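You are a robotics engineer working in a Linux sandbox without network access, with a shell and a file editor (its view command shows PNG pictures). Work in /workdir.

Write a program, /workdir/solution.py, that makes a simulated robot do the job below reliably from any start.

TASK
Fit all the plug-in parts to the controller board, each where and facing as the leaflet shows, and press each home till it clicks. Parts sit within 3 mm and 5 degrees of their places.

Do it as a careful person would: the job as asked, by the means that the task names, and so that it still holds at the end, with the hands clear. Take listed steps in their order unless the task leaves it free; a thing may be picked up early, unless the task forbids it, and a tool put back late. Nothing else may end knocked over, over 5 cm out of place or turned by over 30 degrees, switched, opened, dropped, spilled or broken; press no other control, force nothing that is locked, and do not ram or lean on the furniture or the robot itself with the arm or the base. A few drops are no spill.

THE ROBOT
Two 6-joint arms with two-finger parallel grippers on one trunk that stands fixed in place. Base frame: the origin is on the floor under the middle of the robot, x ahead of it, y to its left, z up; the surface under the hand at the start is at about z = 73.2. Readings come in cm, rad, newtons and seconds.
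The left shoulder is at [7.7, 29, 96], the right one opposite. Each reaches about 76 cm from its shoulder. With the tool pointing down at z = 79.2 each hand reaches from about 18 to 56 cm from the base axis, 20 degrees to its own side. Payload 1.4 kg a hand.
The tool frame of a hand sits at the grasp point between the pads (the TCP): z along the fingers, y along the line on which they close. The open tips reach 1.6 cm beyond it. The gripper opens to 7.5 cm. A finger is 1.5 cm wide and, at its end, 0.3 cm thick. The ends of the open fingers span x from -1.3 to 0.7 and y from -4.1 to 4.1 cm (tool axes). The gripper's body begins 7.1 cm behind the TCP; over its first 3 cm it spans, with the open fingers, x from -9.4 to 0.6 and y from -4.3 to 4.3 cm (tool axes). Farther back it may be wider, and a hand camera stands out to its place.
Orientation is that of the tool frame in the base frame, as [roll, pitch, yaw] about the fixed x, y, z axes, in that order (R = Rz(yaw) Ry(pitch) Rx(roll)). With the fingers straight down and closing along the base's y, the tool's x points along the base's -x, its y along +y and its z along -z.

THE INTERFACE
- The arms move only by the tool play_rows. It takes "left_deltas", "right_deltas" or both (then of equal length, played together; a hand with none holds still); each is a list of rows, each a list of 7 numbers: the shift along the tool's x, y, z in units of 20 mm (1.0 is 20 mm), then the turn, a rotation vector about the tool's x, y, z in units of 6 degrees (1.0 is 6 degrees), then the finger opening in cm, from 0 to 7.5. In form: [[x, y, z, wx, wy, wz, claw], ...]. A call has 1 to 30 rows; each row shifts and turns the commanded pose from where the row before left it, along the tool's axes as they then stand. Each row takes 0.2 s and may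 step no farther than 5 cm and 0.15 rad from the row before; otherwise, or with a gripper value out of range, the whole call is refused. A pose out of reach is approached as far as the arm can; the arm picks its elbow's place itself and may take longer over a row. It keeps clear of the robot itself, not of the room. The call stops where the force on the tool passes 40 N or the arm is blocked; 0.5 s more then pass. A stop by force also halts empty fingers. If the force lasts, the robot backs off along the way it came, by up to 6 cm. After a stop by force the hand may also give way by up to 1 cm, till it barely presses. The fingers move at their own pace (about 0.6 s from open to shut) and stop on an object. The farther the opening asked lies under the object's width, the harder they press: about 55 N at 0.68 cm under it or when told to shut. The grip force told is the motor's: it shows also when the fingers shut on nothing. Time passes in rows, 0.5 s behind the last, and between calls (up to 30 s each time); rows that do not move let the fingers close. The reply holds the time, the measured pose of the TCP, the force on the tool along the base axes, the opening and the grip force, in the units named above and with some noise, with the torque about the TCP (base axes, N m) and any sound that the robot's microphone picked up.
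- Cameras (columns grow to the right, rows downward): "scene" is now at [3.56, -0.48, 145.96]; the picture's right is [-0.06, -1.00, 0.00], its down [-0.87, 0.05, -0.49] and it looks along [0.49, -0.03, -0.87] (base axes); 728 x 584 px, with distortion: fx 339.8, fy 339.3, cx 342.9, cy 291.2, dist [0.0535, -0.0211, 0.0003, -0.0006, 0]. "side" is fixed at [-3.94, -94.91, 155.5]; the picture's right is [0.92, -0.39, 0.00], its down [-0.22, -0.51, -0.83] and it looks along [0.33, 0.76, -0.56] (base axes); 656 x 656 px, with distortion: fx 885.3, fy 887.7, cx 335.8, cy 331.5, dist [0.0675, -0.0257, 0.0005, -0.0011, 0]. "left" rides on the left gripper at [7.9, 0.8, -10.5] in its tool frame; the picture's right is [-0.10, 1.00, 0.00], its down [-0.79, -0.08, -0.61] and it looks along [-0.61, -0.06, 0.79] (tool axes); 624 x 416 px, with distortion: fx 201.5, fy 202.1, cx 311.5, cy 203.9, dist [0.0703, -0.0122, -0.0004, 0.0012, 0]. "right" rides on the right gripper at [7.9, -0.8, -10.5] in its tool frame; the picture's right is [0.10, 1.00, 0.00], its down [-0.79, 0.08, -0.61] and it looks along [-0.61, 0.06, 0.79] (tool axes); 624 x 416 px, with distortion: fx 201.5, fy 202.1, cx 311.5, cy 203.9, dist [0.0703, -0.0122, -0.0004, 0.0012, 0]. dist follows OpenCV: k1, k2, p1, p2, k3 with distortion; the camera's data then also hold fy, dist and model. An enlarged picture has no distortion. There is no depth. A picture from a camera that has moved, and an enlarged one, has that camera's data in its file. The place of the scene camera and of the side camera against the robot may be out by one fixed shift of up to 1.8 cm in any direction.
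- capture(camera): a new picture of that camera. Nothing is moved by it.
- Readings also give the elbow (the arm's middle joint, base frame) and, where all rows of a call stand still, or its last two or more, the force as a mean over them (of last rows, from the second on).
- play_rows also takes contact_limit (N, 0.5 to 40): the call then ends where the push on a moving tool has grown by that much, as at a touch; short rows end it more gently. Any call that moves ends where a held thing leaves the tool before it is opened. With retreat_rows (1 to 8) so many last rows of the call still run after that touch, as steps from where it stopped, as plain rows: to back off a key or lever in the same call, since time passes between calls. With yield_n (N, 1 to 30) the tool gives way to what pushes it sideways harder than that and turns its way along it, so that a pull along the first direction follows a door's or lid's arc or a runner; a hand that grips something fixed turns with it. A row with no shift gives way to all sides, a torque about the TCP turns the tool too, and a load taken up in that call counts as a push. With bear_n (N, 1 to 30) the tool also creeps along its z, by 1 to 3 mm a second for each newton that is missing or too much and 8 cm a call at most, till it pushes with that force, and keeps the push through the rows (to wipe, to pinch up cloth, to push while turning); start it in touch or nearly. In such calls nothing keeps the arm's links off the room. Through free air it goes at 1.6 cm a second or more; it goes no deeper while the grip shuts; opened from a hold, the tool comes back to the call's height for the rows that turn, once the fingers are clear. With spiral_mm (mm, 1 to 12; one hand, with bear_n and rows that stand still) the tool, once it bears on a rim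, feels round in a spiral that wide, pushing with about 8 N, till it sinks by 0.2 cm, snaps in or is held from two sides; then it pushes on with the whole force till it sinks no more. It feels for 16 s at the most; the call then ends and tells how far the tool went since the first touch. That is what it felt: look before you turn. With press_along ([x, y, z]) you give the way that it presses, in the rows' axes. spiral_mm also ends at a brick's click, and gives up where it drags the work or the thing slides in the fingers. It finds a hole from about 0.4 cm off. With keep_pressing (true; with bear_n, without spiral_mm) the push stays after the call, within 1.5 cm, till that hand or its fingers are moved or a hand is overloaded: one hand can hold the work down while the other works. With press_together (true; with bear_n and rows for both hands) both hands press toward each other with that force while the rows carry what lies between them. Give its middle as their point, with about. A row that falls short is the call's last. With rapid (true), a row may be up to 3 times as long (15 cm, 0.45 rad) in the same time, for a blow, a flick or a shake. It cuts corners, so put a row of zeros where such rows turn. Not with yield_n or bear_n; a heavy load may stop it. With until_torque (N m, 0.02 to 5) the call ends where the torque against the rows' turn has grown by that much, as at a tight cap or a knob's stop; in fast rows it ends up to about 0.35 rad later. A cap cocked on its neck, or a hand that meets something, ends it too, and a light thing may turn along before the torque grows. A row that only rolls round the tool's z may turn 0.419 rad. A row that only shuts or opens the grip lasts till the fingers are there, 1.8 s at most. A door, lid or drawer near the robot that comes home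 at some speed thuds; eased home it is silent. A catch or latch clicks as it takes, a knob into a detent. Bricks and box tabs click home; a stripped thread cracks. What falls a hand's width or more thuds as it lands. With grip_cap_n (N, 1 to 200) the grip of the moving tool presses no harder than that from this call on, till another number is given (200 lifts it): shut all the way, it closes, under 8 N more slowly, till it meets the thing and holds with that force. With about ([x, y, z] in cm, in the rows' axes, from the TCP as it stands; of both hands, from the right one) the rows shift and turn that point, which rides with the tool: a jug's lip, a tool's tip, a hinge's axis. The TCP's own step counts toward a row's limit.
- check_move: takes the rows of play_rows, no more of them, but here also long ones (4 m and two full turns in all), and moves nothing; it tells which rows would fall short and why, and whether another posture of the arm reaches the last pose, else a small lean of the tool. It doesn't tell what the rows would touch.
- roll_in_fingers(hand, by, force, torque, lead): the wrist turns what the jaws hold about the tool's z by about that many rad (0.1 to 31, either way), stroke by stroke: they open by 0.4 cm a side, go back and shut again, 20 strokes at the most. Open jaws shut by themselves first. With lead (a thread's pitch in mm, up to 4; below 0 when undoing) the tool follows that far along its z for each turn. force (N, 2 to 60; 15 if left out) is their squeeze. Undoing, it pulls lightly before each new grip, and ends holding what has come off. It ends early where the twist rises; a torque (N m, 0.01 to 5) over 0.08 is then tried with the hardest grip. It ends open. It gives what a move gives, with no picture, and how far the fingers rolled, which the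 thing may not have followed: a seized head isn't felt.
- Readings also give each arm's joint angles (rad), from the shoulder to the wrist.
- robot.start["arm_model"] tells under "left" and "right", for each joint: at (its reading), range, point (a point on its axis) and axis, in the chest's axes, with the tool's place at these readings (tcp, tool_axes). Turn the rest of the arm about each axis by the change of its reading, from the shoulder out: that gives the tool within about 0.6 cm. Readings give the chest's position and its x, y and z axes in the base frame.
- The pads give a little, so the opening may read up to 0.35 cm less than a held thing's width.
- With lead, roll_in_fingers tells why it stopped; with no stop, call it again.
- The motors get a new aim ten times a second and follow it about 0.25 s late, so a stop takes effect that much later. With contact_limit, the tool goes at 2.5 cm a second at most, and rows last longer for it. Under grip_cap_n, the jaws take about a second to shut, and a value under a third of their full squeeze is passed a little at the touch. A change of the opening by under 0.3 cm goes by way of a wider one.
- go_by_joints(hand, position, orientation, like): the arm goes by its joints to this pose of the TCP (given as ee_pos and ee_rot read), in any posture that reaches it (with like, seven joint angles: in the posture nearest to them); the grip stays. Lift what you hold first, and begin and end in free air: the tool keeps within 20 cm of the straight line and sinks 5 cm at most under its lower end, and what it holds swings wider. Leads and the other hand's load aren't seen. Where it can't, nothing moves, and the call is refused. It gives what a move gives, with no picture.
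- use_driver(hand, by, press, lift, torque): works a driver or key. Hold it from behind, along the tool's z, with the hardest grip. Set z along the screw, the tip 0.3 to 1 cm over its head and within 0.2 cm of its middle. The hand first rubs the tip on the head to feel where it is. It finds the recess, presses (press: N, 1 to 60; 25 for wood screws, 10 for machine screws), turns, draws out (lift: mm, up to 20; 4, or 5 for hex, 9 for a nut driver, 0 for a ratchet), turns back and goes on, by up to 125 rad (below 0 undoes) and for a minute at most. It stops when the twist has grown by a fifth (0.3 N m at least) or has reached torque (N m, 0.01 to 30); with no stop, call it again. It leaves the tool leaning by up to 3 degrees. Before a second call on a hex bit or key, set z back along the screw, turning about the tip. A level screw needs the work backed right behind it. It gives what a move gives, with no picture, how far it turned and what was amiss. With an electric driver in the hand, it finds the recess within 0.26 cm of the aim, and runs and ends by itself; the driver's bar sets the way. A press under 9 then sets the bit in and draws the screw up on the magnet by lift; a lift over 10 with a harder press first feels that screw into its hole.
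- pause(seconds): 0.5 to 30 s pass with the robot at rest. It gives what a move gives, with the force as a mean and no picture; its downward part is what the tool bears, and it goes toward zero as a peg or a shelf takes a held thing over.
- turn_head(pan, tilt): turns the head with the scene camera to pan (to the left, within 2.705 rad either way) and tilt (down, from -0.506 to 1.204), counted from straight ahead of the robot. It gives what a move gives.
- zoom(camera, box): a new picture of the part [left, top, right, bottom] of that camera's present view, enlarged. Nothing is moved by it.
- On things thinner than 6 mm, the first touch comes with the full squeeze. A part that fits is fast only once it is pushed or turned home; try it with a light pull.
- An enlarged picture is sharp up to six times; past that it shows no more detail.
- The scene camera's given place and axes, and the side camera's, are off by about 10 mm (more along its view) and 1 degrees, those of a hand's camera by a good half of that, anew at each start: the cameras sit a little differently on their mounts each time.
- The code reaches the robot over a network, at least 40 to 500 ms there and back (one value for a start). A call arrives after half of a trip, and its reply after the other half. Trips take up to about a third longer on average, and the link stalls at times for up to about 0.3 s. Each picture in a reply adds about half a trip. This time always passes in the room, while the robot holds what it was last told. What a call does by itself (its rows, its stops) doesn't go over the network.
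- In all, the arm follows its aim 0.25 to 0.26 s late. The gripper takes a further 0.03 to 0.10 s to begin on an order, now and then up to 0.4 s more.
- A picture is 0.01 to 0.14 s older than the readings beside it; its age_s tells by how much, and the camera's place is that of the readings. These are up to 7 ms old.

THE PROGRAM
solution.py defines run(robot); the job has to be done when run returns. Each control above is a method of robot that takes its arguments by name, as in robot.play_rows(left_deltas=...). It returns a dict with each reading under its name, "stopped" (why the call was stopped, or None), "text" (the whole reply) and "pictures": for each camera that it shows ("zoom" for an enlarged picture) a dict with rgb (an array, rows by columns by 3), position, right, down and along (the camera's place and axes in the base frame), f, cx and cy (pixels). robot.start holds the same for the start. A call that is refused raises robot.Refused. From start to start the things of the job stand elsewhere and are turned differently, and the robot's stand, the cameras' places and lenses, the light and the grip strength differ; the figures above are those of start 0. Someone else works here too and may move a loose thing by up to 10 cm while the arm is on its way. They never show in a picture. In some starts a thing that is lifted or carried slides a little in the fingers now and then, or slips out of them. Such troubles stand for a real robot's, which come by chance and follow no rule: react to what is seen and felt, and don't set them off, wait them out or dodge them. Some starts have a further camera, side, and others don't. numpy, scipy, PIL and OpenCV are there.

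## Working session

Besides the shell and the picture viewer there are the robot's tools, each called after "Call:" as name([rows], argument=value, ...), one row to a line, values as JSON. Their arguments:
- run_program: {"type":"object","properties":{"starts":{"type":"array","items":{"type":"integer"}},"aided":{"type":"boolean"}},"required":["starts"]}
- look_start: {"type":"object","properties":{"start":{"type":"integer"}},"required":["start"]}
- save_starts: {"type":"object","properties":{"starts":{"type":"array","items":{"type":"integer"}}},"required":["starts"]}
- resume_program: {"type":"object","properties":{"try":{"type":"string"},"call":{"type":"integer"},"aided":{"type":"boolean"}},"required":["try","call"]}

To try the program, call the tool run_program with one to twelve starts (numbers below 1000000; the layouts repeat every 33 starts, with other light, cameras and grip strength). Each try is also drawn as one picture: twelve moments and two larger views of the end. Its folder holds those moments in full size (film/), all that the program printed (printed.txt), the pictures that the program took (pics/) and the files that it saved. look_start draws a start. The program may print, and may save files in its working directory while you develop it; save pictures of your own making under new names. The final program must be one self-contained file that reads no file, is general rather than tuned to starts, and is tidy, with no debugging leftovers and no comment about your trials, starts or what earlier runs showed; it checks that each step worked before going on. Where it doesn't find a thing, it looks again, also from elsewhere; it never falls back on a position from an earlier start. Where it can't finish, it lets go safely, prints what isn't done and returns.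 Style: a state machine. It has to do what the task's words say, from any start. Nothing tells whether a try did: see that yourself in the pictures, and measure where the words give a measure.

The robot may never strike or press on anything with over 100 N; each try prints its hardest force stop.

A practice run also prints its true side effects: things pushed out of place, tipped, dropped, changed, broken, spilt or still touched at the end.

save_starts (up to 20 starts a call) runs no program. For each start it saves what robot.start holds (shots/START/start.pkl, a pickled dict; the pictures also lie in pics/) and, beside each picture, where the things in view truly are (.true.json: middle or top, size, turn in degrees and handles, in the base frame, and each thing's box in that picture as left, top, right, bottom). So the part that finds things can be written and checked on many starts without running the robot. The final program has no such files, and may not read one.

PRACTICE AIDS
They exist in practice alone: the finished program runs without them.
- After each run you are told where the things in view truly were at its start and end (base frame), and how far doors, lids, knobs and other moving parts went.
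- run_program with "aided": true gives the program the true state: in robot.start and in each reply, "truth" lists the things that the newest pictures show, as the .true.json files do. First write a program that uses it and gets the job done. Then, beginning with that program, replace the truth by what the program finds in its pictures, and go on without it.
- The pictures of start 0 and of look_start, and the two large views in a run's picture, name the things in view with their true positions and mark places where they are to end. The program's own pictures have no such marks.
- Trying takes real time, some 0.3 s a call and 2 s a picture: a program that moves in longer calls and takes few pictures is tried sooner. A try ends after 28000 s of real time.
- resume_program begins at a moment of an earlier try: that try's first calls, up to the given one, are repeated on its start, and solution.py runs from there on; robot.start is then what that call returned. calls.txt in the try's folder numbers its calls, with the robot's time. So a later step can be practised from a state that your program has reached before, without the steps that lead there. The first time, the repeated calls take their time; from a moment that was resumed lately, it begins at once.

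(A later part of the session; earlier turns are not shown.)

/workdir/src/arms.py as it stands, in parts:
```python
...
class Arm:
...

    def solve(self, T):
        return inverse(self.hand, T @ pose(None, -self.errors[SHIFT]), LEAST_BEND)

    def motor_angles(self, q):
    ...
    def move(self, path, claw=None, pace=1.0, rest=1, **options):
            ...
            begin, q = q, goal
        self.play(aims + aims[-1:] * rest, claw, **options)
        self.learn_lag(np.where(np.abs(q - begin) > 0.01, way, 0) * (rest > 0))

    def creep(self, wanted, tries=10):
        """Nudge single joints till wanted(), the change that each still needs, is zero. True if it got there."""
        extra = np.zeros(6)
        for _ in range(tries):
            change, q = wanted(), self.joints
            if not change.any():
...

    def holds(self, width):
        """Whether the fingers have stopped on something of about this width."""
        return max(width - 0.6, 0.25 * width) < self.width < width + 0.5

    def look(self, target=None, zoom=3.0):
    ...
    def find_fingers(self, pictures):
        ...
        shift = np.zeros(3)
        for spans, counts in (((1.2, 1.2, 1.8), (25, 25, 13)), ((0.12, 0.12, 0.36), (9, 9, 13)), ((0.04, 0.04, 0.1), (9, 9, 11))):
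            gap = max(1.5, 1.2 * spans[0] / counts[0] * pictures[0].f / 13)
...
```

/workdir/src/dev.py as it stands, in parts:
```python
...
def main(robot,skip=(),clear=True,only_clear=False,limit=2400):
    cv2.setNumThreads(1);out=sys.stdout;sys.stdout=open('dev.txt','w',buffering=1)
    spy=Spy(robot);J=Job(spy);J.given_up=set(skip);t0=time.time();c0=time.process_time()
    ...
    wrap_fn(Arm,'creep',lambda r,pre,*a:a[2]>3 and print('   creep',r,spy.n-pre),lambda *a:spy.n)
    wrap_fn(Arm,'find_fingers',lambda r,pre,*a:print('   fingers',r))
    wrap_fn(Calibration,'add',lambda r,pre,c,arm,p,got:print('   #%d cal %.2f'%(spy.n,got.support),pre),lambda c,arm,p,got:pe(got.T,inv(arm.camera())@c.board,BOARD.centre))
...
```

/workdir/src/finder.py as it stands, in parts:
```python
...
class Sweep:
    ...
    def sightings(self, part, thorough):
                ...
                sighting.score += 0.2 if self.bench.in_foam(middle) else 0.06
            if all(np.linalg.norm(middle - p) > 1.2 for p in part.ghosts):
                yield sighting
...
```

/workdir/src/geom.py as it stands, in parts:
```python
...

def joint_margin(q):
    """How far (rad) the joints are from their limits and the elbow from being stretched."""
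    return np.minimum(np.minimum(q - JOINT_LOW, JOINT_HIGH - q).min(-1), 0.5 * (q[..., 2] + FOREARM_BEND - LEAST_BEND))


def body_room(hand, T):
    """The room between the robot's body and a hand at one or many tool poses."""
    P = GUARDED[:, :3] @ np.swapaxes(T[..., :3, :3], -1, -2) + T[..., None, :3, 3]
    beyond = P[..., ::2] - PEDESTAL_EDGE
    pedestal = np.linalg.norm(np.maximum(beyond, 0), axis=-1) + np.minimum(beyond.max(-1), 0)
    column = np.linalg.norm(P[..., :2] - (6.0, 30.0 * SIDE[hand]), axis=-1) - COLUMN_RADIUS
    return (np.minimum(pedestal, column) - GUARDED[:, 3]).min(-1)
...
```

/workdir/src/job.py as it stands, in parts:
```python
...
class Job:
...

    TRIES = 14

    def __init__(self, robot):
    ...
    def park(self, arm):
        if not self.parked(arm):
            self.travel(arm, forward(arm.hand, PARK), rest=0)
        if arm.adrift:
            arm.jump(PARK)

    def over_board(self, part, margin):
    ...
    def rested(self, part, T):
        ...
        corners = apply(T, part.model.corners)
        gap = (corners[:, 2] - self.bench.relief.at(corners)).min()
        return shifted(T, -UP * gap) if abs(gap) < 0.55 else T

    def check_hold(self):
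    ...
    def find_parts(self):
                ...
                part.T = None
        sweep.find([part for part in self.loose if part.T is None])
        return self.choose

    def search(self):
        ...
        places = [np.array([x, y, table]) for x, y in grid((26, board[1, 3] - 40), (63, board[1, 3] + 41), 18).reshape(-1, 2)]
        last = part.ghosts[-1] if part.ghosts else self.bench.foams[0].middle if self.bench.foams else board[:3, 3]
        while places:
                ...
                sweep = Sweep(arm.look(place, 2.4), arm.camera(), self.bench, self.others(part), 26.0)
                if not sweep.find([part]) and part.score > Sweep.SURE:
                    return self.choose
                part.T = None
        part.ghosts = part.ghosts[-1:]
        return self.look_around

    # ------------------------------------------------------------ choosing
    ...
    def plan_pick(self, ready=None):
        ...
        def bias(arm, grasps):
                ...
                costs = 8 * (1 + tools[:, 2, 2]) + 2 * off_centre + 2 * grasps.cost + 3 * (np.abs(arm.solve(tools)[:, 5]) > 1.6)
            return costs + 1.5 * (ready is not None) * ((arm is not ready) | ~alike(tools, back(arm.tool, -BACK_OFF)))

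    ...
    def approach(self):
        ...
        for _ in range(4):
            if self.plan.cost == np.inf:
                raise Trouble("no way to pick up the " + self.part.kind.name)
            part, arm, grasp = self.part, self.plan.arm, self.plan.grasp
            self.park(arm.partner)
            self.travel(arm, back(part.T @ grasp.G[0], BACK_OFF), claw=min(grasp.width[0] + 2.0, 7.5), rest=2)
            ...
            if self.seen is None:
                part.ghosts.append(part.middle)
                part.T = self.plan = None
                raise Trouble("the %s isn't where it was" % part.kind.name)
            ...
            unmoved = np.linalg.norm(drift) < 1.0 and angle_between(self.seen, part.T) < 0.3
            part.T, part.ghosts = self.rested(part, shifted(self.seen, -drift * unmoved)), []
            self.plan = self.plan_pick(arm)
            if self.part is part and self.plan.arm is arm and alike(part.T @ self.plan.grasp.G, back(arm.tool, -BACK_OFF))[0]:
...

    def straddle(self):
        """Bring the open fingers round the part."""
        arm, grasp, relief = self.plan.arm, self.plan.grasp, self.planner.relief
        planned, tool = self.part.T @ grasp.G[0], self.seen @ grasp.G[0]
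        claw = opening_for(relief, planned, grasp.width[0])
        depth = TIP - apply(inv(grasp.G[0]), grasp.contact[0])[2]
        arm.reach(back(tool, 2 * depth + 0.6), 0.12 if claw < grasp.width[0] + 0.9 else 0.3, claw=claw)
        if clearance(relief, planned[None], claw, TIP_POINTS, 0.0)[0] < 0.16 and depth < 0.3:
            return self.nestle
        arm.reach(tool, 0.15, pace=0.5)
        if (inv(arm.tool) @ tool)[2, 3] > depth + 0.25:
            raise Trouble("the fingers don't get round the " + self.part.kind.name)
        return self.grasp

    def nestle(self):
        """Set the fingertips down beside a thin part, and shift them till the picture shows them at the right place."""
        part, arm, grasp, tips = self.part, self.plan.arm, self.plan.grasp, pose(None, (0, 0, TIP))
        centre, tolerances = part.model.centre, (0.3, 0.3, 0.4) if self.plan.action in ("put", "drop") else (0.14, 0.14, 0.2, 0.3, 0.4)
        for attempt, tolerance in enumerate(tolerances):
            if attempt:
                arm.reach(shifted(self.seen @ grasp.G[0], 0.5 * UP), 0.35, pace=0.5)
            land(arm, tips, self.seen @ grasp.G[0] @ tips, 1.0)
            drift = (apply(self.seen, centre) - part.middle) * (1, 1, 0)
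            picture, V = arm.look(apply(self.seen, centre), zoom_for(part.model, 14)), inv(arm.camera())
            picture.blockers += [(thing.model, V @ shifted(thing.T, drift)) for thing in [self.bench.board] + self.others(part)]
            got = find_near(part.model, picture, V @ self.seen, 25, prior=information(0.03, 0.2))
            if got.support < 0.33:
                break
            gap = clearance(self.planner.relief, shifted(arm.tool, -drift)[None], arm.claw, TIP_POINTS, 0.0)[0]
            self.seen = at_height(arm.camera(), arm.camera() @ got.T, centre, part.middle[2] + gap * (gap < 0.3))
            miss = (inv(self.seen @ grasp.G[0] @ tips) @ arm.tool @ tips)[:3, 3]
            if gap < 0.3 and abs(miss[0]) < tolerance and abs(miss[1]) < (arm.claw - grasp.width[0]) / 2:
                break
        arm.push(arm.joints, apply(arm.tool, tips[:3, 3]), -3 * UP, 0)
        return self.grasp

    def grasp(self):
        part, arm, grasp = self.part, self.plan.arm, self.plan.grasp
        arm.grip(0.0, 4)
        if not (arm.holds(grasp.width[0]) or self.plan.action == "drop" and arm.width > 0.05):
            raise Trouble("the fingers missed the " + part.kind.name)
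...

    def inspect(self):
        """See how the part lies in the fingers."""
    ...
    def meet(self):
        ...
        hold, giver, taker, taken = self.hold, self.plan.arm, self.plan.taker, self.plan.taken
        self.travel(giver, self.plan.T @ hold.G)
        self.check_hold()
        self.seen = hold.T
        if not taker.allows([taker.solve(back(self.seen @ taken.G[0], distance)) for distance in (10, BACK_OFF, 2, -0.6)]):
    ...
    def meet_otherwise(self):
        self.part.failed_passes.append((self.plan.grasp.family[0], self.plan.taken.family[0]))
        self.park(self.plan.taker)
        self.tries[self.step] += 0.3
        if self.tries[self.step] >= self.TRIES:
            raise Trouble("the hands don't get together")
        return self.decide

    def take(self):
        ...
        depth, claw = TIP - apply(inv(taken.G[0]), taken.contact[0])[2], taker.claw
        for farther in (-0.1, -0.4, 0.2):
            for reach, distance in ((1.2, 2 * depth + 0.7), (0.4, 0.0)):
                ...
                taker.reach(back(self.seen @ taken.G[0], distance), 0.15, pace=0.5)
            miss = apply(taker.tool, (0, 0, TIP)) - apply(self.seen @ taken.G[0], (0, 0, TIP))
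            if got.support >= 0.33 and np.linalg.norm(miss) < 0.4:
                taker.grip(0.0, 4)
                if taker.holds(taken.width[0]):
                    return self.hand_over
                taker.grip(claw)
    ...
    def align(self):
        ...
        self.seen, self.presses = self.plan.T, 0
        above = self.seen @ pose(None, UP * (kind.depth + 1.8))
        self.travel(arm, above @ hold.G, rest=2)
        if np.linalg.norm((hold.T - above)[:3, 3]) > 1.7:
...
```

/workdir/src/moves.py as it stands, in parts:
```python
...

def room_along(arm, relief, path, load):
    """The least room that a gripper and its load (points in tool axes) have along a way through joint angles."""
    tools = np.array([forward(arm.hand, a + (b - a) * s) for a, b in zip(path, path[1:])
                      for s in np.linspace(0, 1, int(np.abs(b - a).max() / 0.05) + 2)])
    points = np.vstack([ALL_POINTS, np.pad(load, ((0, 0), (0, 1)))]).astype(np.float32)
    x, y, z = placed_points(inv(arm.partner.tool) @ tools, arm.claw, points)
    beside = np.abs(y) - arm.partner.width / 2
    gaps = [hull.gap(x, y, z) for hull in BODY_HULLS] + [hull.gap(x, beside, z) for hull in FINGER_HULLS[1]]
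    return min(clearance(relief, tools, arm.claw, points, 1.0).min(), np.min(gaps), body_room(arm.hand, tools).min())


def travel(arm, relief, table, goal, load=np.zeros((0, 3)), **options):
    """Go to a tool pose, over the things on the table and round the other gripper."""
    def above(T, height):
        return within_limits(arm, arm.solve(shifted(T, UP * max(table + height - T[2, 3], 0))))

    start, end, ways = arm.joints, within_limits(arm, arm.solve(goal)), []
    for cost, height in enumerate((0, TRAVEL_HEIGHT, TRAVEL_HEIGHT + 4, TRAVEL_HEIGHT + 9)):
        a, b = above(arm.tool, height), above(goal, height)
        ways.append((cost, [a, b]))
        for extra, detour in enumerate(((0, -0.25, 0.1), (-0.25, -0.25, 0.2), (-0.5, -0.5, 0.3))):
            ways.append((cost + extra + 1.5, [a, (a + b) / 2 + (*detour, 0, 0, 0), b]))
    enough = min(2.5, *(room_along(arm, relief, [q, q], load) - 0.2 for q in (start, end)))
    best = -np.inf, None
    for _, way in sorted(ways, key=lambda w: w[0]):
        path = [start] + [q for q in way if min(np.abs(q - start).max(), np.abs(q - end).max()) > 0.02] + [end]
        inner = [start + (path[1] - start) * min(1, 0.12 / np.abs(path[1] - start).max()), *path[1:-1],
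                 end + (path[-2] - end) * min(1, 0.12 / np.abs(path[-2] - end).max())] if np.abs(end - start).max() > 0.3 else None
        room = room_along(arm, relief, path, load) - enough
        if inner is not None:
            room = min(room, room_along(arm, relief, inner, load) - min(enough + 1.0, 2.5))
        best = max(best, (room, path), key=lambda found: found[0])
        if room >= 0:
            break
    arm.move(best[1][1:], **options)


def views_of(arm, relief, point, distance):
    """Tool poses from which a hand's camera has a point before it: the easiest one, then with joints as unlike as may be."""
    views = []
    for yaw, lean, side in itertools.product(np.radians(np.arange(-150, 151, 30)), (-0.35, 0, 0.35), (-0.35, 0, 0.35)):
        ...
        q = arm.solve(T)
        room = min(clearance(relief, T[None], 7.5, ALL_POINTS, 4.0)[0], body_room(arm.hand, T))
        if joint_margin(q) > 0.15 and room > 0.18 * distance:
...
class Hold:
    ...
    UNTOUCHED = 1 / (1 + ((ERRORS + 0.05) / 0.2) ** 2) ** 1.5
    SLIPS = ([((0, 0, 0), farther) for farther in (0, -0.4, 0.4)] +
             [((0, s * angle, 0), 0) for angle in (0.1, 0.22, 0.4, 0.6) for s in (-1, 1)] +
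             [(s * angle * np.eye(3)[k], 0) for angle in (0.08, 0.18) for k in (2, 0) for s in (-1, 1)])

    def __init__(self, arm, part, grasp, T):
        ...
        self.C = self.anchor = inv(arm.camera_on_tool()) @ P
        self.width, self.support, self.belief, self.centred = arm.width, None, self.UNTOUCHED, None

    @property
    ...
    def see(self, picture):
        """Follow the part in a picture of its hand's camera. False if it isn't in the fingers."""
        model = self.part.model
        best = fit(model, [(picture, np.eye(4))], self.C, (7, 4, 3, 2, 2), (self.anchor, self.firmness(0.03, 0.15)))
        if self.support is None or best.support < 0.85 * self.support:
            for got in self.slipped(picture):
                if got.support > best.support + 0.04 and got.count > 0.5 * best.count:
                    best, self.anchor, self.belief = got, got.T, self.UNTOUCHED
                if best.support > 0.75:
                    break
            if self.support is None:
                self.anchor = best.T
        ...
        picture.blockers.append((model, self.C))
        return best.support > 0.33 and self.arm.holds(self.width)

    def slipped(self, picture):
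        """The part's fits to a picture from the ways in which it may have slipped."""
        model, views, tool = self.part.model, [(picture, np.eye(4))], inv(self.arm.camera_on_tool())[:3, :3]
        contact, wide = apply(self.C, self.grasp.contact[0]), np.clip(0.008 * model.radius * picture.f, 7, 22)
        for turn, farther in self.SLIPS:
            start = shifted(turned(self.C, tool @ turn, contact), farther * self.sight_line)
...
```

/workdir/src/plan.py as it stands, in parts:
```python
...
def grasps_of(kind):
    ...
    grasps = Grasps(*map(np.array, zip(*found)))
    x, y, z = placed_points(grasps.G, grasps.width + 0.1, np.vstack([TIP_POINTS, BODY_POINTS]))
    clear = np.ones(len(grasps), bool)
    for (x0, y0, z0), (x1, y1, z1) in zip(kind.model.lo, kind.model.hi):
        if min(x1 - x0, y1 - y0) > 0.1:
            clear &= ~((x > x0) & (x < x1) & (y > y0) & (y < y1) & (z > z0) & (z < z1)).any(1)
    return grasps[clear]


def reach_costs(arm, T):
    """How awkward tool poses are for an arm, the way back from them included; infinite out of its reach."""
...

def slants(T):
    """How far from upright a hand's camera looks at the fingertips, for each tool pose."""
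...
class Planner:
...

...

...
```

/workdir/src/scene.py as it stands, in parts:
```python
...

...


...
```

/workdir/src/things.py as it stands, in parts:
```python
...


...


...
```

```bash
cd /workdir && cp -r src tmp/src_035 && python - <<'E'
exec(open('tmp/ed.py').read())
# ---- geom
between('geom.py','def joint_margin','def body_room','''def joint_margin(q):
    """How far (rad) the joints are from their limits and the elbow from being stretched."""
    return np.minimum(np.minimum(q - JOINT_LOW, JOINT_HIGH - q).min(-1), 0.5 * (q[..., 2] + FOREARM_BEND - LEAST_BEND))


def slack(q):
    """By how much (rad) the tool can turn about its tip before the elbow is stretched."""
    return 0.54 * (math.cos(LEAST_BEND) - np.cos(q[..., 2] + FOREARM_BEND))


''')
# ---- things
sub('things.py','''        self.stands = np.ptp(self.feet[:, 1]) > 0.55
''','''        self.stands = np.ptp(self.feet[:, 1]) > 0.55
        self.thin = (model.high - model.low).min() < 0.6

    def squeeze(self, width):
        """The force for a grip of this width: a thin part that is gripped by its edges jumps out of a hard one."""
        return LIGHT_GRIP if self.thin and width > 1 else FULL_GRIP
''','''DRIVER_PLACES = (-4.5, -1.5, 1.5, 4.5)
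''','''DRIVER_PLACES = (-4.5, -1.5, 1.5, 4.5)
LIGHT_GRIP, FULL_GRIP = 15, 200
''')
# ---- arms
sub('arms.py','''    def solve(self, T):
        return inverse(self.hand, T @ pose(None, -self.errors[SHIFT]), LEAST_BEND)
''','''    def solve(self, T, least_bend=LEAST_BEND):
        return inverse(self.hand, T @ pose(None, -self.errors[SHIFT]), least_bend)

    def body_room(self, q):
        """The room between hand and body at one or many joint angles, truly and as the robot reckons it."""
        return np.minimum(body_room(self.hand, forward(self.hand, q)) + 1, body_room(self.hand, forward(self.hand, q - self.errors[OFFSET])))
''','''    def holds(self, width):
        """Whether the fingers have stopped on something of about this width."""
        return max(width - 0.6, 0.25 * width) < self.width < width + 0.5
''','''    def shut(self, force):
        self.grip(0.0, 4, grip_cap_n=force)

    def holds(self, width, over=0.5):
        """Whether the fingers have stopped on something of about this width."""
        return max(width - 0.6, 0.25 * width) < self.width < width + over
''','(((1.2, 1.2, 1.8), (25, 25, 13))','(((1.4, 1.4, 2.4), (29, 29, 17))',
'''        self.play(aims + aims[-1:] * rest, claw, **options)
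        self.learn_lag(np.where(np.abs(q - begin) > 0.01, way, 0) * (rest > 0))
''','''        self.play(aims + aims[-1:] * rest, claw, **options)
        self.learn_lag(np.where(np.abs(q - begin) > 0.01, way, 0) * (rest > 0))

    @property
    def strained(self):
        """Whether a joint is farther from its aim than friction explains."""
        return np.any(np.abs(self.aim - self.stance.read - self.lag.mean(0)) > 2.2 * FRICTION_LAG + 0.012)
''')
# ---- scene, finder
sub('scene.py','''    """A plug-in part. T is None while its place is unknown. Ghosts are places where it was wrongly thought to be.
    A failed grasp is an arm and a family of grasps, a failed pass two families."""
''','''    """A plug-in part. T is None while its place is unknown. A miss is a place where a hand's camera didn't find it,
    and that camera's place. A failed grasp is an arm and a family of grasps; a pass that was tried is two families."""
''','''        self.ghosts, self.failed_grasps, self.failed_passes = [], [], []
''','''        self.misses, self.failed_grasps, self.passes = [], [], []

    def missed_from(self, place):
        return [eye for spot, eye in self.misses if np.linalg.norm(spot - place) < 1.5]
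''')
sub('finder.py','if all(np.linalg.norm(middle - p) > 1.2 for p in part.ghosts):','if len(part.missed_from(middle)) < 2:')
# ---- plan
between('plan.py','def reach_costs','def slants','''def reach_costs(arm, T, caution=0.0):
    """How awkward tool poses are for an arm, the way back from them included; infinite out of its reach.
    caution weighs the risk that a grasp turns out a little unlike its plan."""
    poses = [arm.solve(P) for P in (T, T @ pose(None, (0, 0, -BACK_OFF)))]
    margin = np.minimum(*(joint_margin(q - arm.errors[OFFSET]) for q in poses))
    room, spare = np.minimum(*map(arm.body_room, poses)), np.minimum(*map(slack, poses))
    costs = 0.05 / np.maximum(margin, 0.02) + 35 * np.maximum(0.08 - margin, 0) + 0.8 * np.maximum(4 - room, 0)
    costs += caution * (50 * np.maximum(0.07 - np.minimum(margin, spare), 0) + 1.5 * np.maximum(2.2 - room, 0))
    return np.where((margin > 0.012) & (spare > 0.002) & (room > 0.8), costs, np.inf)


''')
sub('plan.py','''    clear = np.ones(len(grasps), bool)
    for (x0, y0, z0), (x1, y1, z1) in zip(kind.model.lo, kind.model.hi):
        if min(x1 - x0, y1 - y0) > 0.1:
            clear &= ~((x > x0) & (x < x1) & (y > y0) & (y < y1) & (z > z0) & (z < z1)).any(1)
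    return grasps[clear]
''','''    grasps.cost += 0.3 * clash(grasps.G @ pose(None, (0, 0, 0.3)))
    return grasps[~clash(grasps.G)]
''','''    x, y, z = placed_points(grasps.G, grasps.width + 0.1, np.vstack([TIP_POINTS, BODY_POINTS]))
''','''
    def clash(tools):
        x, y, z = placed_points(tools, grasps.width + 0.1, np.vstack([TIP_POINTS, BODY_POINTS]))
        return np.any([((x > x0) & (x < x1) & (y > y0) & (y < y1) & (z > z0) & (z < z1)).any(1)
                       for (x0, y0, z0), (x1, y1, z1) in zip(kind.model.lo, kind.model.hi) if min(x1 - x0, y1 - y0) > 0.1], axis=0)

''','def costs(self, arm, grasps, T, relief=None):','def costs(self, arm, grasps, T, relief=None, caution=0.0):',
'grasps.cost[k] + reach_costs(arm, tools[k])','grasps.cost[k] + reach_costs(arm, tools[k], caution)',
'''        return np.array([self.costs(arm, grasps, shifted(seat, (0, 0, -0.25)), self.seat_relief) + extra for seat in self.seats])
''','''        return np.array([self.costs(arm, grasps, shifted(seat, (0, 0, -0.25)), self.seat_relief, grasps is self.grasps) + extra
                         for seat in self.seats])
''','''            room = np.where(spots[..., 0] > front, free.at(spots), 0).min(1)
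''','''            room = np.minimum(free.at(spots), spots[..., 0] - front).min(1)
''','front = max(bench.board.T[0, 3] - 18.5, 17.5)','front = max(bench.board.T[0, 3] - 19.5, 16.5)',
'2.0 / np.clip(room, 1, 5) + 0.03 * away','3.0 / np.clip(room, 1, 5) - 0.2 + 0.03 * away',
'''            for middle in ((31, 0, 13), (37, 0, 13), (32, 0, 19), (39, 0, 19), (36, 0, 25)):
''','''            nearest = max(31, self.bench.board.T[0, 3] - 12), 0, 0
            for middle in np.add(nearest, ((0, 0, 13), (6, 0, 13), (1, 0, 19), (8, 0, 19), (5, 0, 25))):
''','''2.5 * self.part.failed_passes.count((a.family[0], b.family[0]))
''','''2.5 * self.part.passes.count((a.family[0], b.family[0]))
            cost += 3.0 * (self.part.kind.thin and min(a.width[0], b.width[0]) > 1)
''')
# ---- moves
between('moves.py','def room_along','def views_of','''def room_along(arm, relief, path, load):
    """The least room that a gripper and its load (points in tool axes) have along a way through joint angles."""
    angles = np.vstack([np.linspace(a, b, int(np.abs(b - a).max() / 0.05) + 2) for a, b in zip(path, path[1:])])
    tools, points = forward(arm.hand, angles), np.vstack([ALL_POINTS, np.pad(load, ((0, 0), (0, 1)))]).astype(np.float32)
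    x, y, z = placed_points(inv(arm.partner.tool) @ tools, arm.claw, points)
    beside = np.abs(y) - arm.partner.width / 2
    gaps = [hull.gap(x, y, z) for hull in BODY_HULLS] + [hull.gap(x, beside, z) for hull in FINGER_HULLS[1]]
    return min(clearance(relief, tools, arm.claw, points, 1.0).min(), np.min(gaps), arm.body_room(angles).min())


def way_to(arm, relief, table, goal, load):
    """Joint angles on a way to a tool pose, over the things on the table and round the other gripper."""
    def above(T, height):
        rise = max(table + height - T[2, 3], 0)
        return within_limits(arm, arm.solve(shifted(T, UP * rise), 0.45 if rise else LEAST_BEND))

    start, end, ways = arm.joints, within_limits(arm, arm.solve(goal)), []
    for cost, height in enumerate((0, TRAVEL_HEIGHT, TRAVEL_HEIGHT + 4, TRAVEL_HEIGHT + 9)):
        a, b = above(arm.tool, height), above(goal, height)
        ways.append((cost, [a, b]))
        for extra, detour in enumerate(((0, -0.25, 0.1), (-0.25, -0.25, 0.2), (-0.5, -0.5, 0.3))):
            ways.append((cost + extra + 1.5, [a, (a + b) / 2 + (*detour, 0, 0, 0), b]))
    enough = min(2.5, *(room_along(arm, relief, [q, q], load) - 0.2 for q in (start, end)))
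    best = -np.inf, None
    for _, way in sorted(ways, key=lambda w: w[0]):
        path = [start] + [q for q in way if min(np.abs(q - start).max(), np.abs(q - end).max()) > 0.02] + [end]
        room = room_along(arm, relief, path, load) - enough
        if np.abs(end - start).max() > 0.3:
            first, last = (a + (b - a) * min(1, 0.12 / np.abs(b - a).max()) for a, b in ((start, path[1]), (end, path[-2])))
            room = min(room, room_along(arm, relief, [first, *path[1:-1], last], load) - min(enough + 1.0, 2.5))
        best = max(best, (room, path), key=lambda found: found[0])
        if room >= 0:
            break
    return best[1][1:]


def travel(arm, relief, table, goal, load=np.zeros((0, 3)), **options):
    """Go to a tool pose in free air; go on if the robot ends the move early for want of reach."""
    for _ in range(3):
        path = way_to(arm, relief, table, goal, load)
        arm.move(path, **options)
        if arm.reply["stopped"]:
            return
        if arm.strained and options.get("rest", 1):
            arm.jump(arm.stance.read + arm.lag.mean(0))
        elif np.abs(arm.joints - path[-1]).max() < 0.12:
            return


''')
sub('moves.py','body_room(arm.hand, T))','arm.body_room(q))',
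'''    SLIPS = ([((0, 0, 0), farther) for farther in (0, -0.4, 0.4)] +
             [((0, s * angle, 0), 0) for angle in (0.1, 0.22, 0.4, 0.6) for s in (-1, 1)] +
             [(s * angle * np.eye(3)[k], 0) for angle in (0.08, 0.18) for k in (2, 0) for s in (-1, 1)])
''','''    # Turns (tool axes) and shifts along the line of sight: between pads that stay as they are, and in a new grip.
    SLIPS = [((0, angle, 0), 0) for angle in (0, -0.1, 0.1, -0.22, 0.22, -0.4, 0.4, -0.6, 0.6)]
    NEW_GRIPS = (SLIPS[:1] + [((0, 0, 0), farther) for farther in (0.4, -0.4, 0.8)] + SLIPS[1:] +
                 [(angle * np.eye(3)[k], 0) for angle in (-0.08, 0.08, -0.18, 0.18) for k in (2, 0)])
''','''        model = self.part.model
        best = fit(model, [(picture, np.eye(4))], self.C, (7, 4, 3, 2, 2), (self.anchor, self.firmness(0.03, 0.15)))
        if self.support is None or best.support < 0.85 * self.support:
            for got in self.slipped(picture):
                if got.support > best.support + 0.04 and got.count > 0.5 * best.count:
                    best, self.anchor, self.belief = got, got.T, self.UNTOUCHED
                if best.support > 0.75:
                    break
''','''        def lead(got):
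            gain = (got.support * got.count - stay.support * stay.count) / max(got.count, stay.count, 1)
            angle = angle_between(got.T, stay.T)
            return min(gain, got.support - stay.support) - (0.04 + 0.25 * angle if new_grip else 0.12 + 0.15 * angle)

        model, new_grip = self.part.model, self.support is None or abs(self.arm.width - self.width) > 0.04
        best = stay = fit(model, [(picture, np.eye(4))], self.C, (7, 4, 3, 2, 2), (self.anchor, self.firmness(0.03, 0.15)))
        if self.support is None or stay.support < 0.85 * self.support:
            for got in self.slipped(picture, self.NEW_GRIPS if new_grip else self.SLIPS):
                if lead(got) > max(lead(best), 0):
                    best, self.anchor, self.belief = got, got.T, self.UNTOUCHED
                if best.support > 0.8:
                    break
''','''        return best.support > 0.33 and self.arm.holds(self.width)

    def slipped(self, picture):
        """The part's fits to a picture from the ways in which it may have slipped."""
''','''        held, self.width = self.arm.holds(self.width), self.arm.width
        return held and best.support > 0.33

    def slipped(self, picture, slips):
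        """The part's fits to a picture from some ways in which it may have slipped."""
''','for turn, farther in self.SLIPS:','for turn, farther in slips:',
'''        self.width, self.support, self.belief, self.centred = arm.width, None, self.UNTOUCHED, None
''','''        self.width, self.support, self.belief, self.centred, self.strokes = arm.width, None, self.UNTOUCHED, None, 0
''')
# ---- job
sub('job.py','''        gap = (corners[:, 2] - self.bench.relief.at(corners)).min()
        return shifted(T, -UP * gap) if abs(gap) < 0.55 else T
''','''        gap, height = (corners[:, 2] - self.bench.relief.at(corners)).min(), corners[:, 2].min() - self.bench.table
        if abs(gap) > 0.55:
            in_the_open = self.bench.relief.at(corners, 0.3).max() < self.bench.table + 0.1
            gap = height if in_the_open else min(height, 0)
        return shifted(T, -UP * gap)
''','''        if not self.parked(arm):
            self.travel(arm, forward(arm.hand, PARK), rest=0)
        if arm.adrift:
            arm.jump(PARK)
''','''        if not self.parked(arm):
            self.travel(arm, forward(arm.hand, PARK), rest=0)
        if arm.adrift and self.parked(arm):
            arm.jump(PARK)
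''','''        sweep.find([part for part in self.loose if part.T is None])
        return self.choose
''','''        missing = [part for part in self.loose if part.T is None]
        sweep.find(missing)
        for part in missing:
            part.T = part.T if part.T is None else self.rested(part, part.T)
        return self.choose
''','last = part.ghosts[-1] if part.ghosts else','last = part.misses[-1][0] if part.misses else',
'''                if not sweep.find([part]) and part.score > Sweep.SURE:
                    return self.choose
                part.T = None
        part.ghosts = part.ghosts[-1:]
''','''                if not sweep.find([part]) and part.score > Sweep.SURE:
                    part.T = self.rested(part, part.T)
                    return self.choose
                part.T = None
        part.misses = part.misses[-1:]
''','''            return costs + 1.5 * (ready''','''            views = apply_each(tools, CAMERA_PLACE - (0, 0, BACK_OFF)) - self.part.middle
            for eye in self.part.missed_from(self.part.middle):
                costs = costs + 5 * np.maximum(views @ unit(eye - self.part.middle) / np.linalg.norm(views, axis=1), 0) ** 12
            return costs + 1.5 * (ready''','apply_each(tools, CAMERA_PLACE - (0, 0, BACK_OFF))','tools[:, :3] @ np.append(CAMERA_PLACE - (0, 0, BACK_OFF), 1)',
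'''            if self.plan.cost == np.inf:
                raise Trouble("no way to pick up the " + self.part.kind.name)
''','''            if self.plan.cost == np.inf:
                self.part.T = None
                raise Trouble("no way to pick up the " + self.part.kind.name)
''','''                part.ghosts.append(part.middle)
''','''                part.misses.append((part.middle, arm.camera()[:3, 3]))
''','''            part.T, part.ghosts = self.rested(part, shifted(self.seen, -drift * unmoved)), []
''','''            part.T = self.rested(part, shifted(self.seen, -drift * unmoved))
''')
between('job.py','    def straddle(self):','    def inspect(self):','''    def straddle(self):
        """Bring the open fingers round the part."""
        arm, grasp, relief = self.plan.arm, self.plan.grasp, self.planner.relief
        planned, tool = self.part.T @ grasp.G[0], self.seen @ grasp.G[0]
        if not arm.allows([arm.solve(back(tool, 2)), arm.solve(shifted(tool, -0.3 * UP))]):
            raise Trouble("the %s is out of reach this way" % self.part.kind.name)
        claw = opening_for(relief, planned, grasp.width[0])
        depth = TIP - apply(inv(grasp.G[0]), grasp.contact[0])[2]
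        shallow = clearance(relief, planned[None], claw, TIP_POINTS, 0.0)[0] < 0.16 and depth < 0.3
        if shallow:
            claw = min(claw, grasp.width[0] + 1.3)
        arm.reach(back(tool, 2 * depth + 0.6), 0.12 if claw < grasp.width[0] + 1.1 else 0.25, claw=claw)
        if shallow:
            return self.nestle
        arm.reach(tool, 0.15, pace=0.5)
        if (inv(arm.tool) @ tool)[2, 3] > depth + 0.25:
            raise Trouble("the fingers don't get round the " + self.part.kind.name)
        return self.grasp

    def nestle(self):
        """Set the fingertips down beside a thin part, and shift them till the picture shows them at the right place."""
        def lowest(tool):
            return placed_points(tool[None], arm.claw, TIP_POINTS)[2].min()

        part, arm, grasp, tips = self.part, self.plan.arm, self.plan.grasp, pose(None, (0, 0, TIP))
        centre, planned = part.model.centre, part.T @ grasp.G[0]
        floor = lowest(planned) - max(clearance(self.planner.relief, planned[None], arm.claw, TIP_POINTS, 0.0)[0], 0)
        for attempt, tolerance in enumerate((0.3, 0.3, 0.4) if self.plan.action in ("put", "drop") else (0.14, 0.14, 0.2, 0.3, 0.4)):
            if attempt:
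                arm.reach(shifted(self.seen @ grasp.G[0], 0.6 * UP), 0.3, pace=0.5)
            land(arm, tips, self.seen @ grasp.G[0] @ tips, 1.0)
            drift = (apply(self.seen, centre) - part.middle) * (1, 1, 0)
            picture, V = arm.look(apply(self.seen, centre), zoom_for(part.model, 14)), inv(arm.camera())
            picture.blockers += [(thing.model, V @ shifted(thing.T, drift)) for thing in [self.bench.board] + self.others(part)]
            got = find_near(part.model, picture, V @ self.seen, 25, prior=information(0.03, 0.2))
            if got.support < 0.33:
                break
            seen, gap = arm.camera() @ got.T, lowest(arm.tool) - floor
            beside = abs((inv(seen @ grasp.G[0] @ tips) @ arm.tool @ tips)[1, 3]) < (arm.claw - grasp.width[0]) / 2
            if beside and gap > 0.7:
                raise Trouble("the fingers don't get down beside the " + part.kind.name)
            self.seen = at_height(arm.camera(), seen, centre, part.middle[2] + gap * (beside or gap < 0.3))
            if beside and abs((inv(self.seen @ grasp.G[0] @ tips) @ arm.tool @ tips)[0, 3]) < tolerance:
                break
        arm.push(arm.joints, apply(arm.tool, tips[:3, 3]), -0.5 * UP, 0)
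        return self.grasp

    def grasp(self):
        part, arm, grasp = self.part, self.plan.arm, self.plan.grasp
        arm.shut(part.kind.squeeze(grasp.width[0]))
        if not (arm.holds(grasp.width[0]) or self.plan.action == "drop" and arm.width > 0.05):
            raise Trouble("the fingers missed the " + part.kind.name)
        self.hold = Hold(arm, part, grasp, self.seen)
        return self.loosen if self.stuck(part) else self.lift

    def lift(self):
        hold, arm, board = self.hold, self.hold.arm, self.bench.board.T
        start = arm.tool
        if self.plan.action == "drop" and not hold.strokes and self.over_board(self.part, 0.3) and self.part.middle[2] < board[2, 3]:
            beyond = apply(inv(board), self.part.middle)[:2]
            k = int(np.argmax(np.abs(beyond) - BOARD.hi[0, :2]))
            arm.reach(shifted(start, 1.2 * np.sign(beyond[k]) * board[:3, k] + 0.3 * UP), pace=0.4)
        arm.reach(shifted(arm.tool, 3.5 * UP), pace=0.6)
        if arm.tool[2, 3] > start[2, 3] + 1.2:
            return self.put_down if self.plan.action == "drop" else self.inspect
        if self.over_board(self.part, 0.5) and hold.strokes < self.STROKES:
            return self.loosen
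        arm.push(arm.joints, hold.T[:3, 3], 0 * UP, 1)
        self.part.T, self.hold = hold.T, None
        raise Trouble("the %s doesn't come up" % self.part.kind.name)

    def loosen(self):
        """Walk a part that is stuck in the board out over its edge, twisting it to and fro under a push."""
        hold, arm, board = self.hold, self.hold.arm, self.bench.board.T
        size = np.linalg.norm(self.part.model.high[:2])
        way = WayOut(self.planner.relief, board, size)
        tool, contact = arm.tool, apply(inv(hold.G), hold.grasp.contact[0])
        start = here = apply(tool, contact)
        while hold.strokes < self.STROKES:
            q = arm.solve(shifted(turned(tool, UP * 0.33 * (-1) ** hold.strokes, start), (*(here - start)[:2], 0)))
            heading = board[:3, :3] @ way.heading(apply(inv(board), here))
            beyond = (np.abs(apply(inv(board), here)[:2]) - BOARD.hi[0, :2]).max()
            arm.push(q, here, 7 * heading + 8 * UP if beyond > 0 else 12 * heading)
            hold.strokes += 1
            before, here = here, apply(arm.tool, contact)
            if arm.width < 0.6 * hold.width:
                self.part.T = self.hold = None
                raise Trouble("the fingers have slipped off the " + self.part.kind.name)
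            if here[2] > start[2] + 0.7 or np.linalg.norm(here - before) > 1.8 or beyond > size + 0.3:
                break
        return self.lift

''')
sub('job.py','''    TRIES = 14
''','''    TRIES, STROKES = 18, 70
''','''        if self.plan.cost == np.inf:
            raise Trouble("no way on with the " + self.part.kind.name)
''','''        if self.plan.cost == np.inf or self.tries[self.step] >= self.TRIES:
            raise Trouble("no way on with the " + self.part.kind.name)
''','''        self.travel(giver, self.plan.T @ hold.G)
        self.check_hold()
''','''        self.part.passes.append((self.plan.grasp.family[0], taken.family[0]))
        self.tries[self.step] += 0.3
        self.travel(giver, self.plan.T @ hold.G)
        self.check_hold()
''','''        self.part.failed_passes.append((self.plan.grasp.family[0], self.plan.taken.family[0]))
        self.park(self.plan.taker)
        self.tries[self.step] += 0.3
        if self.tries[self.step] >= self.TRIES:
            raise Trouble("the hands don't get together")
        return self.decide
''','''        self.park(self.plan.taker)
        return self.decide
''','for farther in (-0.1, -0.4, 0.2):','for farther in (0.08, 0.4, -0.25):',
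'''            miss = apply(taker.tool, (0, 0, TIP)) - apply(self.seen @ taken.G[0], (0, 0, TIP))
            if got.support >= 0.33 and np.linalg.norm(miss) < 0.4:
                taker.grip(0.0, 4)
                if taker.holds(taken.width[0]):
''','''            miss = apply(taker.tool, (0, 0, TIP)) - apply(self.seen @ taken.G[0], (0, 0, TIP))
            if got.support >= 0.33 and np.linalg.norm(miss) < 0.45:
                taker.shut(self.part.kind.squeeze(taken.width[0]))
                if taker.holds(taken.width[0], 0.15):
''','''        above = self.seen @ pose(None, UP * (kind.depth + 1.8))
''','''        if kind.squeeze(hold.width) < FULL_GRIP:
            arm.shut(FULL_GRIP)
        above = self.seen @ pose(None, UP * (kind.depth + 1.8))
''')
sub('dev.py','''    wrap_fn(Arm,'find_fingers\'''','''    wrap_fn(Arm,'jump',lambda r,pre,arm,aim:J.now!='begin' and np.abs(aim-PARK).max()>.01 and print('   #%d JUMP'%spy.n,pre),lambda arm,aim:((arm.aim-arm.stance.read)*1000).round())
    wrap_fn(Arm,'shut',lambda r,pre,arm,F:F<100 and print('   #%d shut %.2f'%(spy.n,arm.width),arm.reply[arm.hand+'_grasp_force']))
    wrap_fn(Arm,'find_fingers\'''')
E
grep -n "failed_passes\|ghosts" src/*.py tmp/h4.py | head; python -m pyflakes src/job.py 2>/dev/null | grep -v "may be undefined\|import \*" | head; python build.py tmp/sol.py && python -c "
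import ast,sys;ast.parse(open('tmp/sol.py').read())"; cat tmp/h4.py | head -20 | cut -c1-250
```

```text
"""h4.py RUN n kind: why a pick is (in)feasible"""
import sys,time;sys.path.insert(0,'/workdir/tmp');sys.path.insert(0,'/workdir')
from p1 import arms,ps,gs
from loc import *
def setup(r,n,name):
    run,L,log=opened(r);e=log[min(log,key=lambda k:abs(k-n))];parts=others_of(e)
    if e['T'] is not None: q=Part(KINDS[e['kind']]);q.T=e['T'];parts.append(q)
    for a,er in zip(arms,L['errors']): a.errors=er
    b=L['bench'];q=[p for p in parts if p.kind.name==name][0];i=[s[1] for s in STEPS].index(name)
    S=b.board.T@pose(None,STEPS[i][2])
    return Planner(arms,b,q,[p for p in parts if p is not q],[S]+[S@pose(rz(np.pi))]*q.kind.reversible,True),q
if __name__=='__main__':
    pl,q=setup(sys.argv[1],int(sys.argv[2]),sys.argv[3]);g=pl.grasps
    print(q.middle,'yaw',np.degrees(np.arctan2(q.T[1,0],q.T[0,0])),'board',pl.bench.board.T[:3,3],'table',pl.bench.table,'low',apply(q.T,q.model.corners)[:,2].min())
    for a in arms:
        tools=q.T@g.G;k=np.flatnonzero((tools[:,2,2]<-.55)&(np.abs(tools[:,2,1])<.66));n0=len(k)
        rc=reach_costs(a,tools[k]);k=k[np.isfinite(rc)];n1=len(k)
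        k=k[clearance(pl.relief,tools[k],g.width[k],BODY_POINTS,.8)>.4];n2=len(k)
        c=clearance(pl.relief,tools[k],g.width[k],TIP_POINTS,.1) if n2 else np.zeros(1)-9
        co=pl.costs(a,g,q.T)
```

```bash
cd /workdir && python - <<'E'
exec(open('tmp/ed.py').read())
sub('job.py','''        if not arm.allows([arm.solve(back(tool, 2)), arm.solve(shifted(tool, -0.3 * UP))]):
''','''        if len(self.part.failed_grasps) < 4 and not arm.allows([arm.solve(back(tool, 2)), arm.solve(shifted(tool, -0.3 * UP))]):
''','''        floor = lowest(planned) - max(clearance(self.planner.relief, planned[None], arm.claw, TIP_POINTS, 0.0)[0], 0)
''','''        floor = max(lowest(planned) - max(clearance(self.planner.relief, planned[None], arm.claw, TIP_POINTS, 0.0)[0], 0), self.bench.table)
''')
sub('dev.py','''    cv2.setNumThreads(1);''','''    import ctypes;libc=ctypes.CDLL('libc.so.6');libc.mallopt(-3,1<<21);libc.mallopt(-1,1<<24)
    cv2.setNumThreads(1);''')
E
cat > tmp/h6.py <<'E'
import sys,time;sys.path.insert(0,'/workdir/tmp');sys.path.insert(0,'/workdir')
from h4 import *
for r in sys.argv[1:]:
    for name in KINDS:
        t=time.time()
        try: pl,q=setup(r,36,name)
        except IndexError: continue
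        print(r[-2:],name,ps(pl.pick_up()),'%.1fs'%(time.time()-t))
E
cd tmp && python h6.py 035_start42 035_start47 2>&1 | cut -c1-170; free -m | head -2
```

```text
Traceback (most recent call last):
  File "/workdir/tmp/h6.py", line 6, in <module>
    try: pl,q=setup(r,36,name)
              ~~~~~^^^^^^^^^^^
  File "/workdir/tmp/h4.py", line 11, in setup
    return Planner(arms,b,q,[p for p in parts if p is not q],[S]+[S@pose(rz(np.pi))]*q.kind.reversible,True),q
           ~~~~~~~^^^^^^^^^^^^^^^^^^^^^^^^^^^^^^^^^^^^^^^^^^^^^^^^^^^^^^^^^^^^^^^^^^^^^^^^^^^^^^^^^^^^^^^^^^
  File "/workdir/src/plan.py", line 155, in __init__
    self.fitting = {arm: self.fit_costs(arm, self.grasps).min(0) for arm in arms}
                         ~~~~~~~~~~~~~~^^^^^^^^^^^^^^^^^^
  File "/workdir/src/plan.py", line 186, in fit_costs
    return np.array([self.costs(arm, grasps, shifted(seat, (0, 0, -0.25)), self.seat_relief, grasps is self.grasps) + extra
                     ~~~~~~~~~~^^^^^^^^^^^^^^^^^^^^^^^^^^^^^^^^^^^^^^^^^^^^^^^^^^^^^^^^^^^^^^^^^^^^^^^^^^^^^^^^^^^^
  File "/workdir/src/plan.py", line 163, in costs
    costs[k] = grasps.cost[k] + reach_costs(arm, tools[k], caution)
                                ~~~~~~~~~~~^^^^^^^^^^^^^^^^^^^^^^^^
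  File "/workdir/src/plan.py", line 77, in reach_costs
    room, spare = np.minimum(*map(arm.body_room, poses)), np.minimum(*map(slack, poses))
                                  ^^^^^^^^^^^^^
AttributeError: 'A' object has no attribute 'body_room'
               total        used        free      shared  buff/cache   available
Mem:            3984         398        3420          13         406        3586
```

```bash
cd /workdir/tmp && grep -n "class A" -A4 p1.py | cut -c1-200; sed -i 's/^class A:/class A(Arm):/' p1.py; python h6.py 035_start42 035_start47 2>&1 | cut -c1-150
```

```text
4:class A:
5-    def __init__(s,h): s.hand=h;s.errors=np.zeros(24)
6-    def solve(s,T): return inverse(s.hand,T,LEAST_BEND)
7-arms=[A('left'),A('right')]
8-def gs(g):
42 blue driver 6.1 l y-75- tip[0.1, 0.0, 0.3] c0.64 pass > y+30+ tip[-0.3, 0.0, 1.9] c0.38 gap 0.70 4.0 [48.  0.] z0.4 3.3s
42 purple driver 1.2 r x+15- tip[0.1, -0.0, 1.7] c0.34 fit 1.0s
42 processor 4.0 r y+30+ tip[-0.4, 0.0, 1.6] c0.49 fit 0.5s
42 relay 4.8 r y-30+ tip[0.3, 0.0, 2.3] c0.16 put [38.  5.] z1.0 1.2s
42 card 21.7 l x+15- tip[0.0, -0.3, 2.0] c1.00 pass > x-90- tip[0.0, -0.1, 0.8] c0.87 gap 0.68 3.6 [41. -1.] z0.8 1.1s
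42 green plug 1.2 r x+15- tip[0.0, -0.0, 1.5] c0.34 fit 0.4s
42 orange plug 1.0 r x+15- tip[0.0, 0.2, 1.2] c0.24 fit 0.4s
42 grey plug 0.9 r x+15- tip[0.0, -0.0, 1.2] c0.22 fit 0.4s
42 red fuse 10.8 r x+90- tip[0.0, 0.2, 1.2] c0.51 put [38.  3.] z0.0 2.0s
42 green fuse 6.8 l x+90+ tip[0.0, 0.2, 0.7] c1.09 pass > y+15- tip[0.0, 0.0, 1.6] c0.57 gap 0.36 3.8 [41.  1.] z0.7 2.0s
42 bridge NONE 1.6s
47 blue driver 11.6 l y-75+ tip[-0.4, 0.0, 0.2] c1.06 pass > y+15+ tip[0.4, 0.0, 1.7] c0.57 gap 0.71 3.6 [37.  1.] z0.7 2.5s
47 purple driver 1.7 l x+0- tip[0.1, 0.4, 1.6] c0.41 fit 0.1s
47 processor 5.6 l x+150+ tip[0.0, 0.1, 1.2] c1.09 pass > y+0- tip[0.3, 0.0, 1.1] c0.61 gap 1.19 2.9 [37.  1.] z0.2 3.7s
47 relay 5.5 l y-90- tip[0.6, 0.0, 1.1] c0.24 pass > x+0- tip[0.0, -0.1, 2.7] c0.24 gap 0.92 4.7 [38.  1.] z0.8 1.5s
47 card 3.0 l x+0- tip[0.0, -0.0, 1.8] c0.83 fit 0.1s
47 green plug 1.6 r x-15- tip[0.0, -0.4, 1.2] c0.20 fit 0.1s
47 orange plug 5.9 r x+105- tip[0.0, 0.1, 0.5] c0.87 pass > x-15- tip[0.0, 0.1, 1.7] c0.57 gap 0.54 4.4 [37. -1.] z0.5 1.9s
47 grey plug 3.1 r y-15- tip[0.4, 0.0, 1.5] c0.36 fit 0.1s
47 red fuse 9.5 r x-75- tip[0.0, -0.0, 0.9] c1.06 pass > y+15- tip[0.0, 0.0, 1.6] c0.57 gap 0.26 3.0 [38. -0.] z0.8 1.0s
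47 green fuse 9.9 r x-75- tip[0.0, -0.0, 0.6] c1.40 pass > y+15- tip[0.0, 0.0, 1.3] c0.34 gap 0.26 3.0 [38. -0.] z0.8 0.9s
47 bridge 2.5 r y+0- tip[-0.8, 0.0, 3.6] c0.56 fit 0.1s
```

```bash
cd /workdir/tmp && python h4.py 035_start42 36 bridge 2>&1 | cut -c1-200; grep -A3 "approach bridge\|approach card" ../runs/035_start42/dev.txt | grep "plan\|approach" | cut -c1-150; cat > h7.py <<'E'
import sys,time;sys.path.insert(0,'/workdir/tmp');sys.path.insert(0,'/workdir')
from h4 import *
for name,n in (('card',900),('bridge',1500),('processor',400),('blue driver',36),('relay',500)):
    pl,q=setup('035_start42',n,name);print(name,ps(pl.pick_up()))
    for a in arms:
        c=pl.fitting[a];c0=pl.fit_costs(a,pl.grasps[:]).min(0);k=c.argmin();k0=c0.argmin();print('   ',a.hand,'%.1f'%c[k],gs(pl.grasps[[k]]),'| no caution %.1f'%c0[k0],gs(pl.grasps[[k0]]))
E
python h7.py | cut -c1-170
```

```text
[ 60.03 -35.36  75.29] yaw 90.70793226254864 board [ 52.7  -10.27  75.03] table 72.97443993439511 low 73.20156984756669
left 979 0 0 tip -9.0 best inf y+0- tip[-4.0, 0.0, 2.8] c0.63 fit 25.24866531883552
right 979 0 0 tip -9.0 best inf y+0- tip[-4.0, 0.0, 2.8] c0.63 fit 2.3416456826283443
NONE 0.5200860500335693 | snatch NONE
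{1: (8, np.float64(10.9))}
[691 t1010 r1413] approach card
   plan 15.4 l x+15- tip[0.0, -0.33, 1.99] pass > x-90- tip[0.0, -0.11, 0.76] gap 0.68 3.6 [37. -1. 85.]
   plan 15.6 l x+30- tip[0.0, 0.36, 2.47] pass > x-90- tip[0.0, -0.11, 0.76] gap 0.74 3.2 [37. -1. 85.]
[1024 t1492 r2021] approach card
   plan 11.7 r x-90+ tip[0.0, -0.11, 1.49] put [38.  4. 73.]
   plan 11.7 r x-90+ tip[0.0, -0.11, 1.49] put [38.  4. 73.]
[1041 t1520 r2057] approach card
   plan 7.1 l x-90- tip[0.0, -0.11, 0.29] pass > x+15- tip[0.0, 0.28, 1.99] gap 0.99 3.7 [38.  1. 85.]
   plan 7.2 l x-90- tip[0.0, -0.11, 0.76] pass > x+15- tip[0.0, 0.28, 1.99] gap 0.51 3.7 [38.  1. 85.]
[1422 t2109 r2787] approach bridge
   plan 12.2 r ?+45- tip[-0.0, -0.24, 2.29] drop [37. -5. 73.]
   plan 12.3 r ?+45- tip[-0.01, -0.22, 2.22] drop [37. -5. 73.]
[1437 t2139 r2822] approach bridge
   plan 3.2 r y+15+ tip[-1.1, 0.0, 3.34] fit
   plan 8.0 l z-150- tip[-3.12, 0.88, 3.42] pass > y+15+ tip[-1.1, 0.0, 3.34] gap 0.69 2.5 [38.  1. 84.]
card 22.0 l x+30- tip[0.0, 0.4, 2.5] c1.22 pass > x-90- tip[0.0, -0.1, 0.8] c0.87 gap 0.74 3.2 [41. -1.] z0.8
    left inf x+0- tip[0.0, -0.5, 2.5] c1.63 | no caution inf x+0- tip[0.0, -0.5, 2.5] c1.63
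    right 2.3 x+15- tip[0.0, 0.3, 2.0] c0.89 | no caution 2.3 x+15- tip[0.0, 0.3, 2.0] c0.89
bridge 7.3 l z-150- tip[-1.4, 0.9, 3.4] c0.16 pass > y+30+ tip[0.7, 0.0, 3.8] c0.45 gap 0.81 2.8 [42.  1.] z0.5
    left 25.2 y-45+ tip[-4.9, 0.0, 2.4] c0.95 | no caution 22.0 y-45+ tip[-4.6, 0.0, 2.2] c0.72
    right 3.0 y+30+ tip[-1.7, 0.0, 3.8] c0.53 | no caution 2.4 y+15+ tip[0.7, 0.0, 3.7] c0.54
processor 4.0 r y+30+ tip[-0.4, 0.0, 1.6] c0.49 fit
    left 6.9 y-30+ tip[-1.0, 0.0, 1.4] c0.77 | no caution 5.0 y-30+ tip[-0.6, 0.0, 1.4] c0.77
    right 1.3 y+0+ tip[0.1, 0.0, 1.1] c0.63 | no caution 1.2 y+0+ tip[-0.3, 0.0, 1.1] c0.58
blue driver 6.1 l y-75- tip[0.1, 0.0, 0.3] c0.64 pass > y+30+ tip[-0.3, 0.0, 1.9] c0.38 gap 0.70 4.0 [48.  0.] z0.4
    left 12.9 x+45- tip[0.1, 0.4, 2.0] c0.47 | no caution 12.9 x+45- tip[0.1, 0.4, 2.0] c0.47
    right 1.8 y+30+ tip[-0.7, 0.0, 1.6] c0.26 | no caution 1.3 y+15+ tip[-0.0, 0.0, 1.5] c0.25
relay 4.8 r y-30+ tip[0.3, 0.0, 2.3] c0.16 put [ 39. -11.] z1.0
    left 12.7 x+45- tip[0.0, 0.5, 2.4] c0.16 | no caution 12.7 x+45- tip[0.0, 0.5, 2.4] c0.16
    right 0.5 x+15- tip[0.0, 0.3, 2.2] c0.16 | no caution 0.5 x+15- tip[0.0, 0.3, 2.2] c0.16
```

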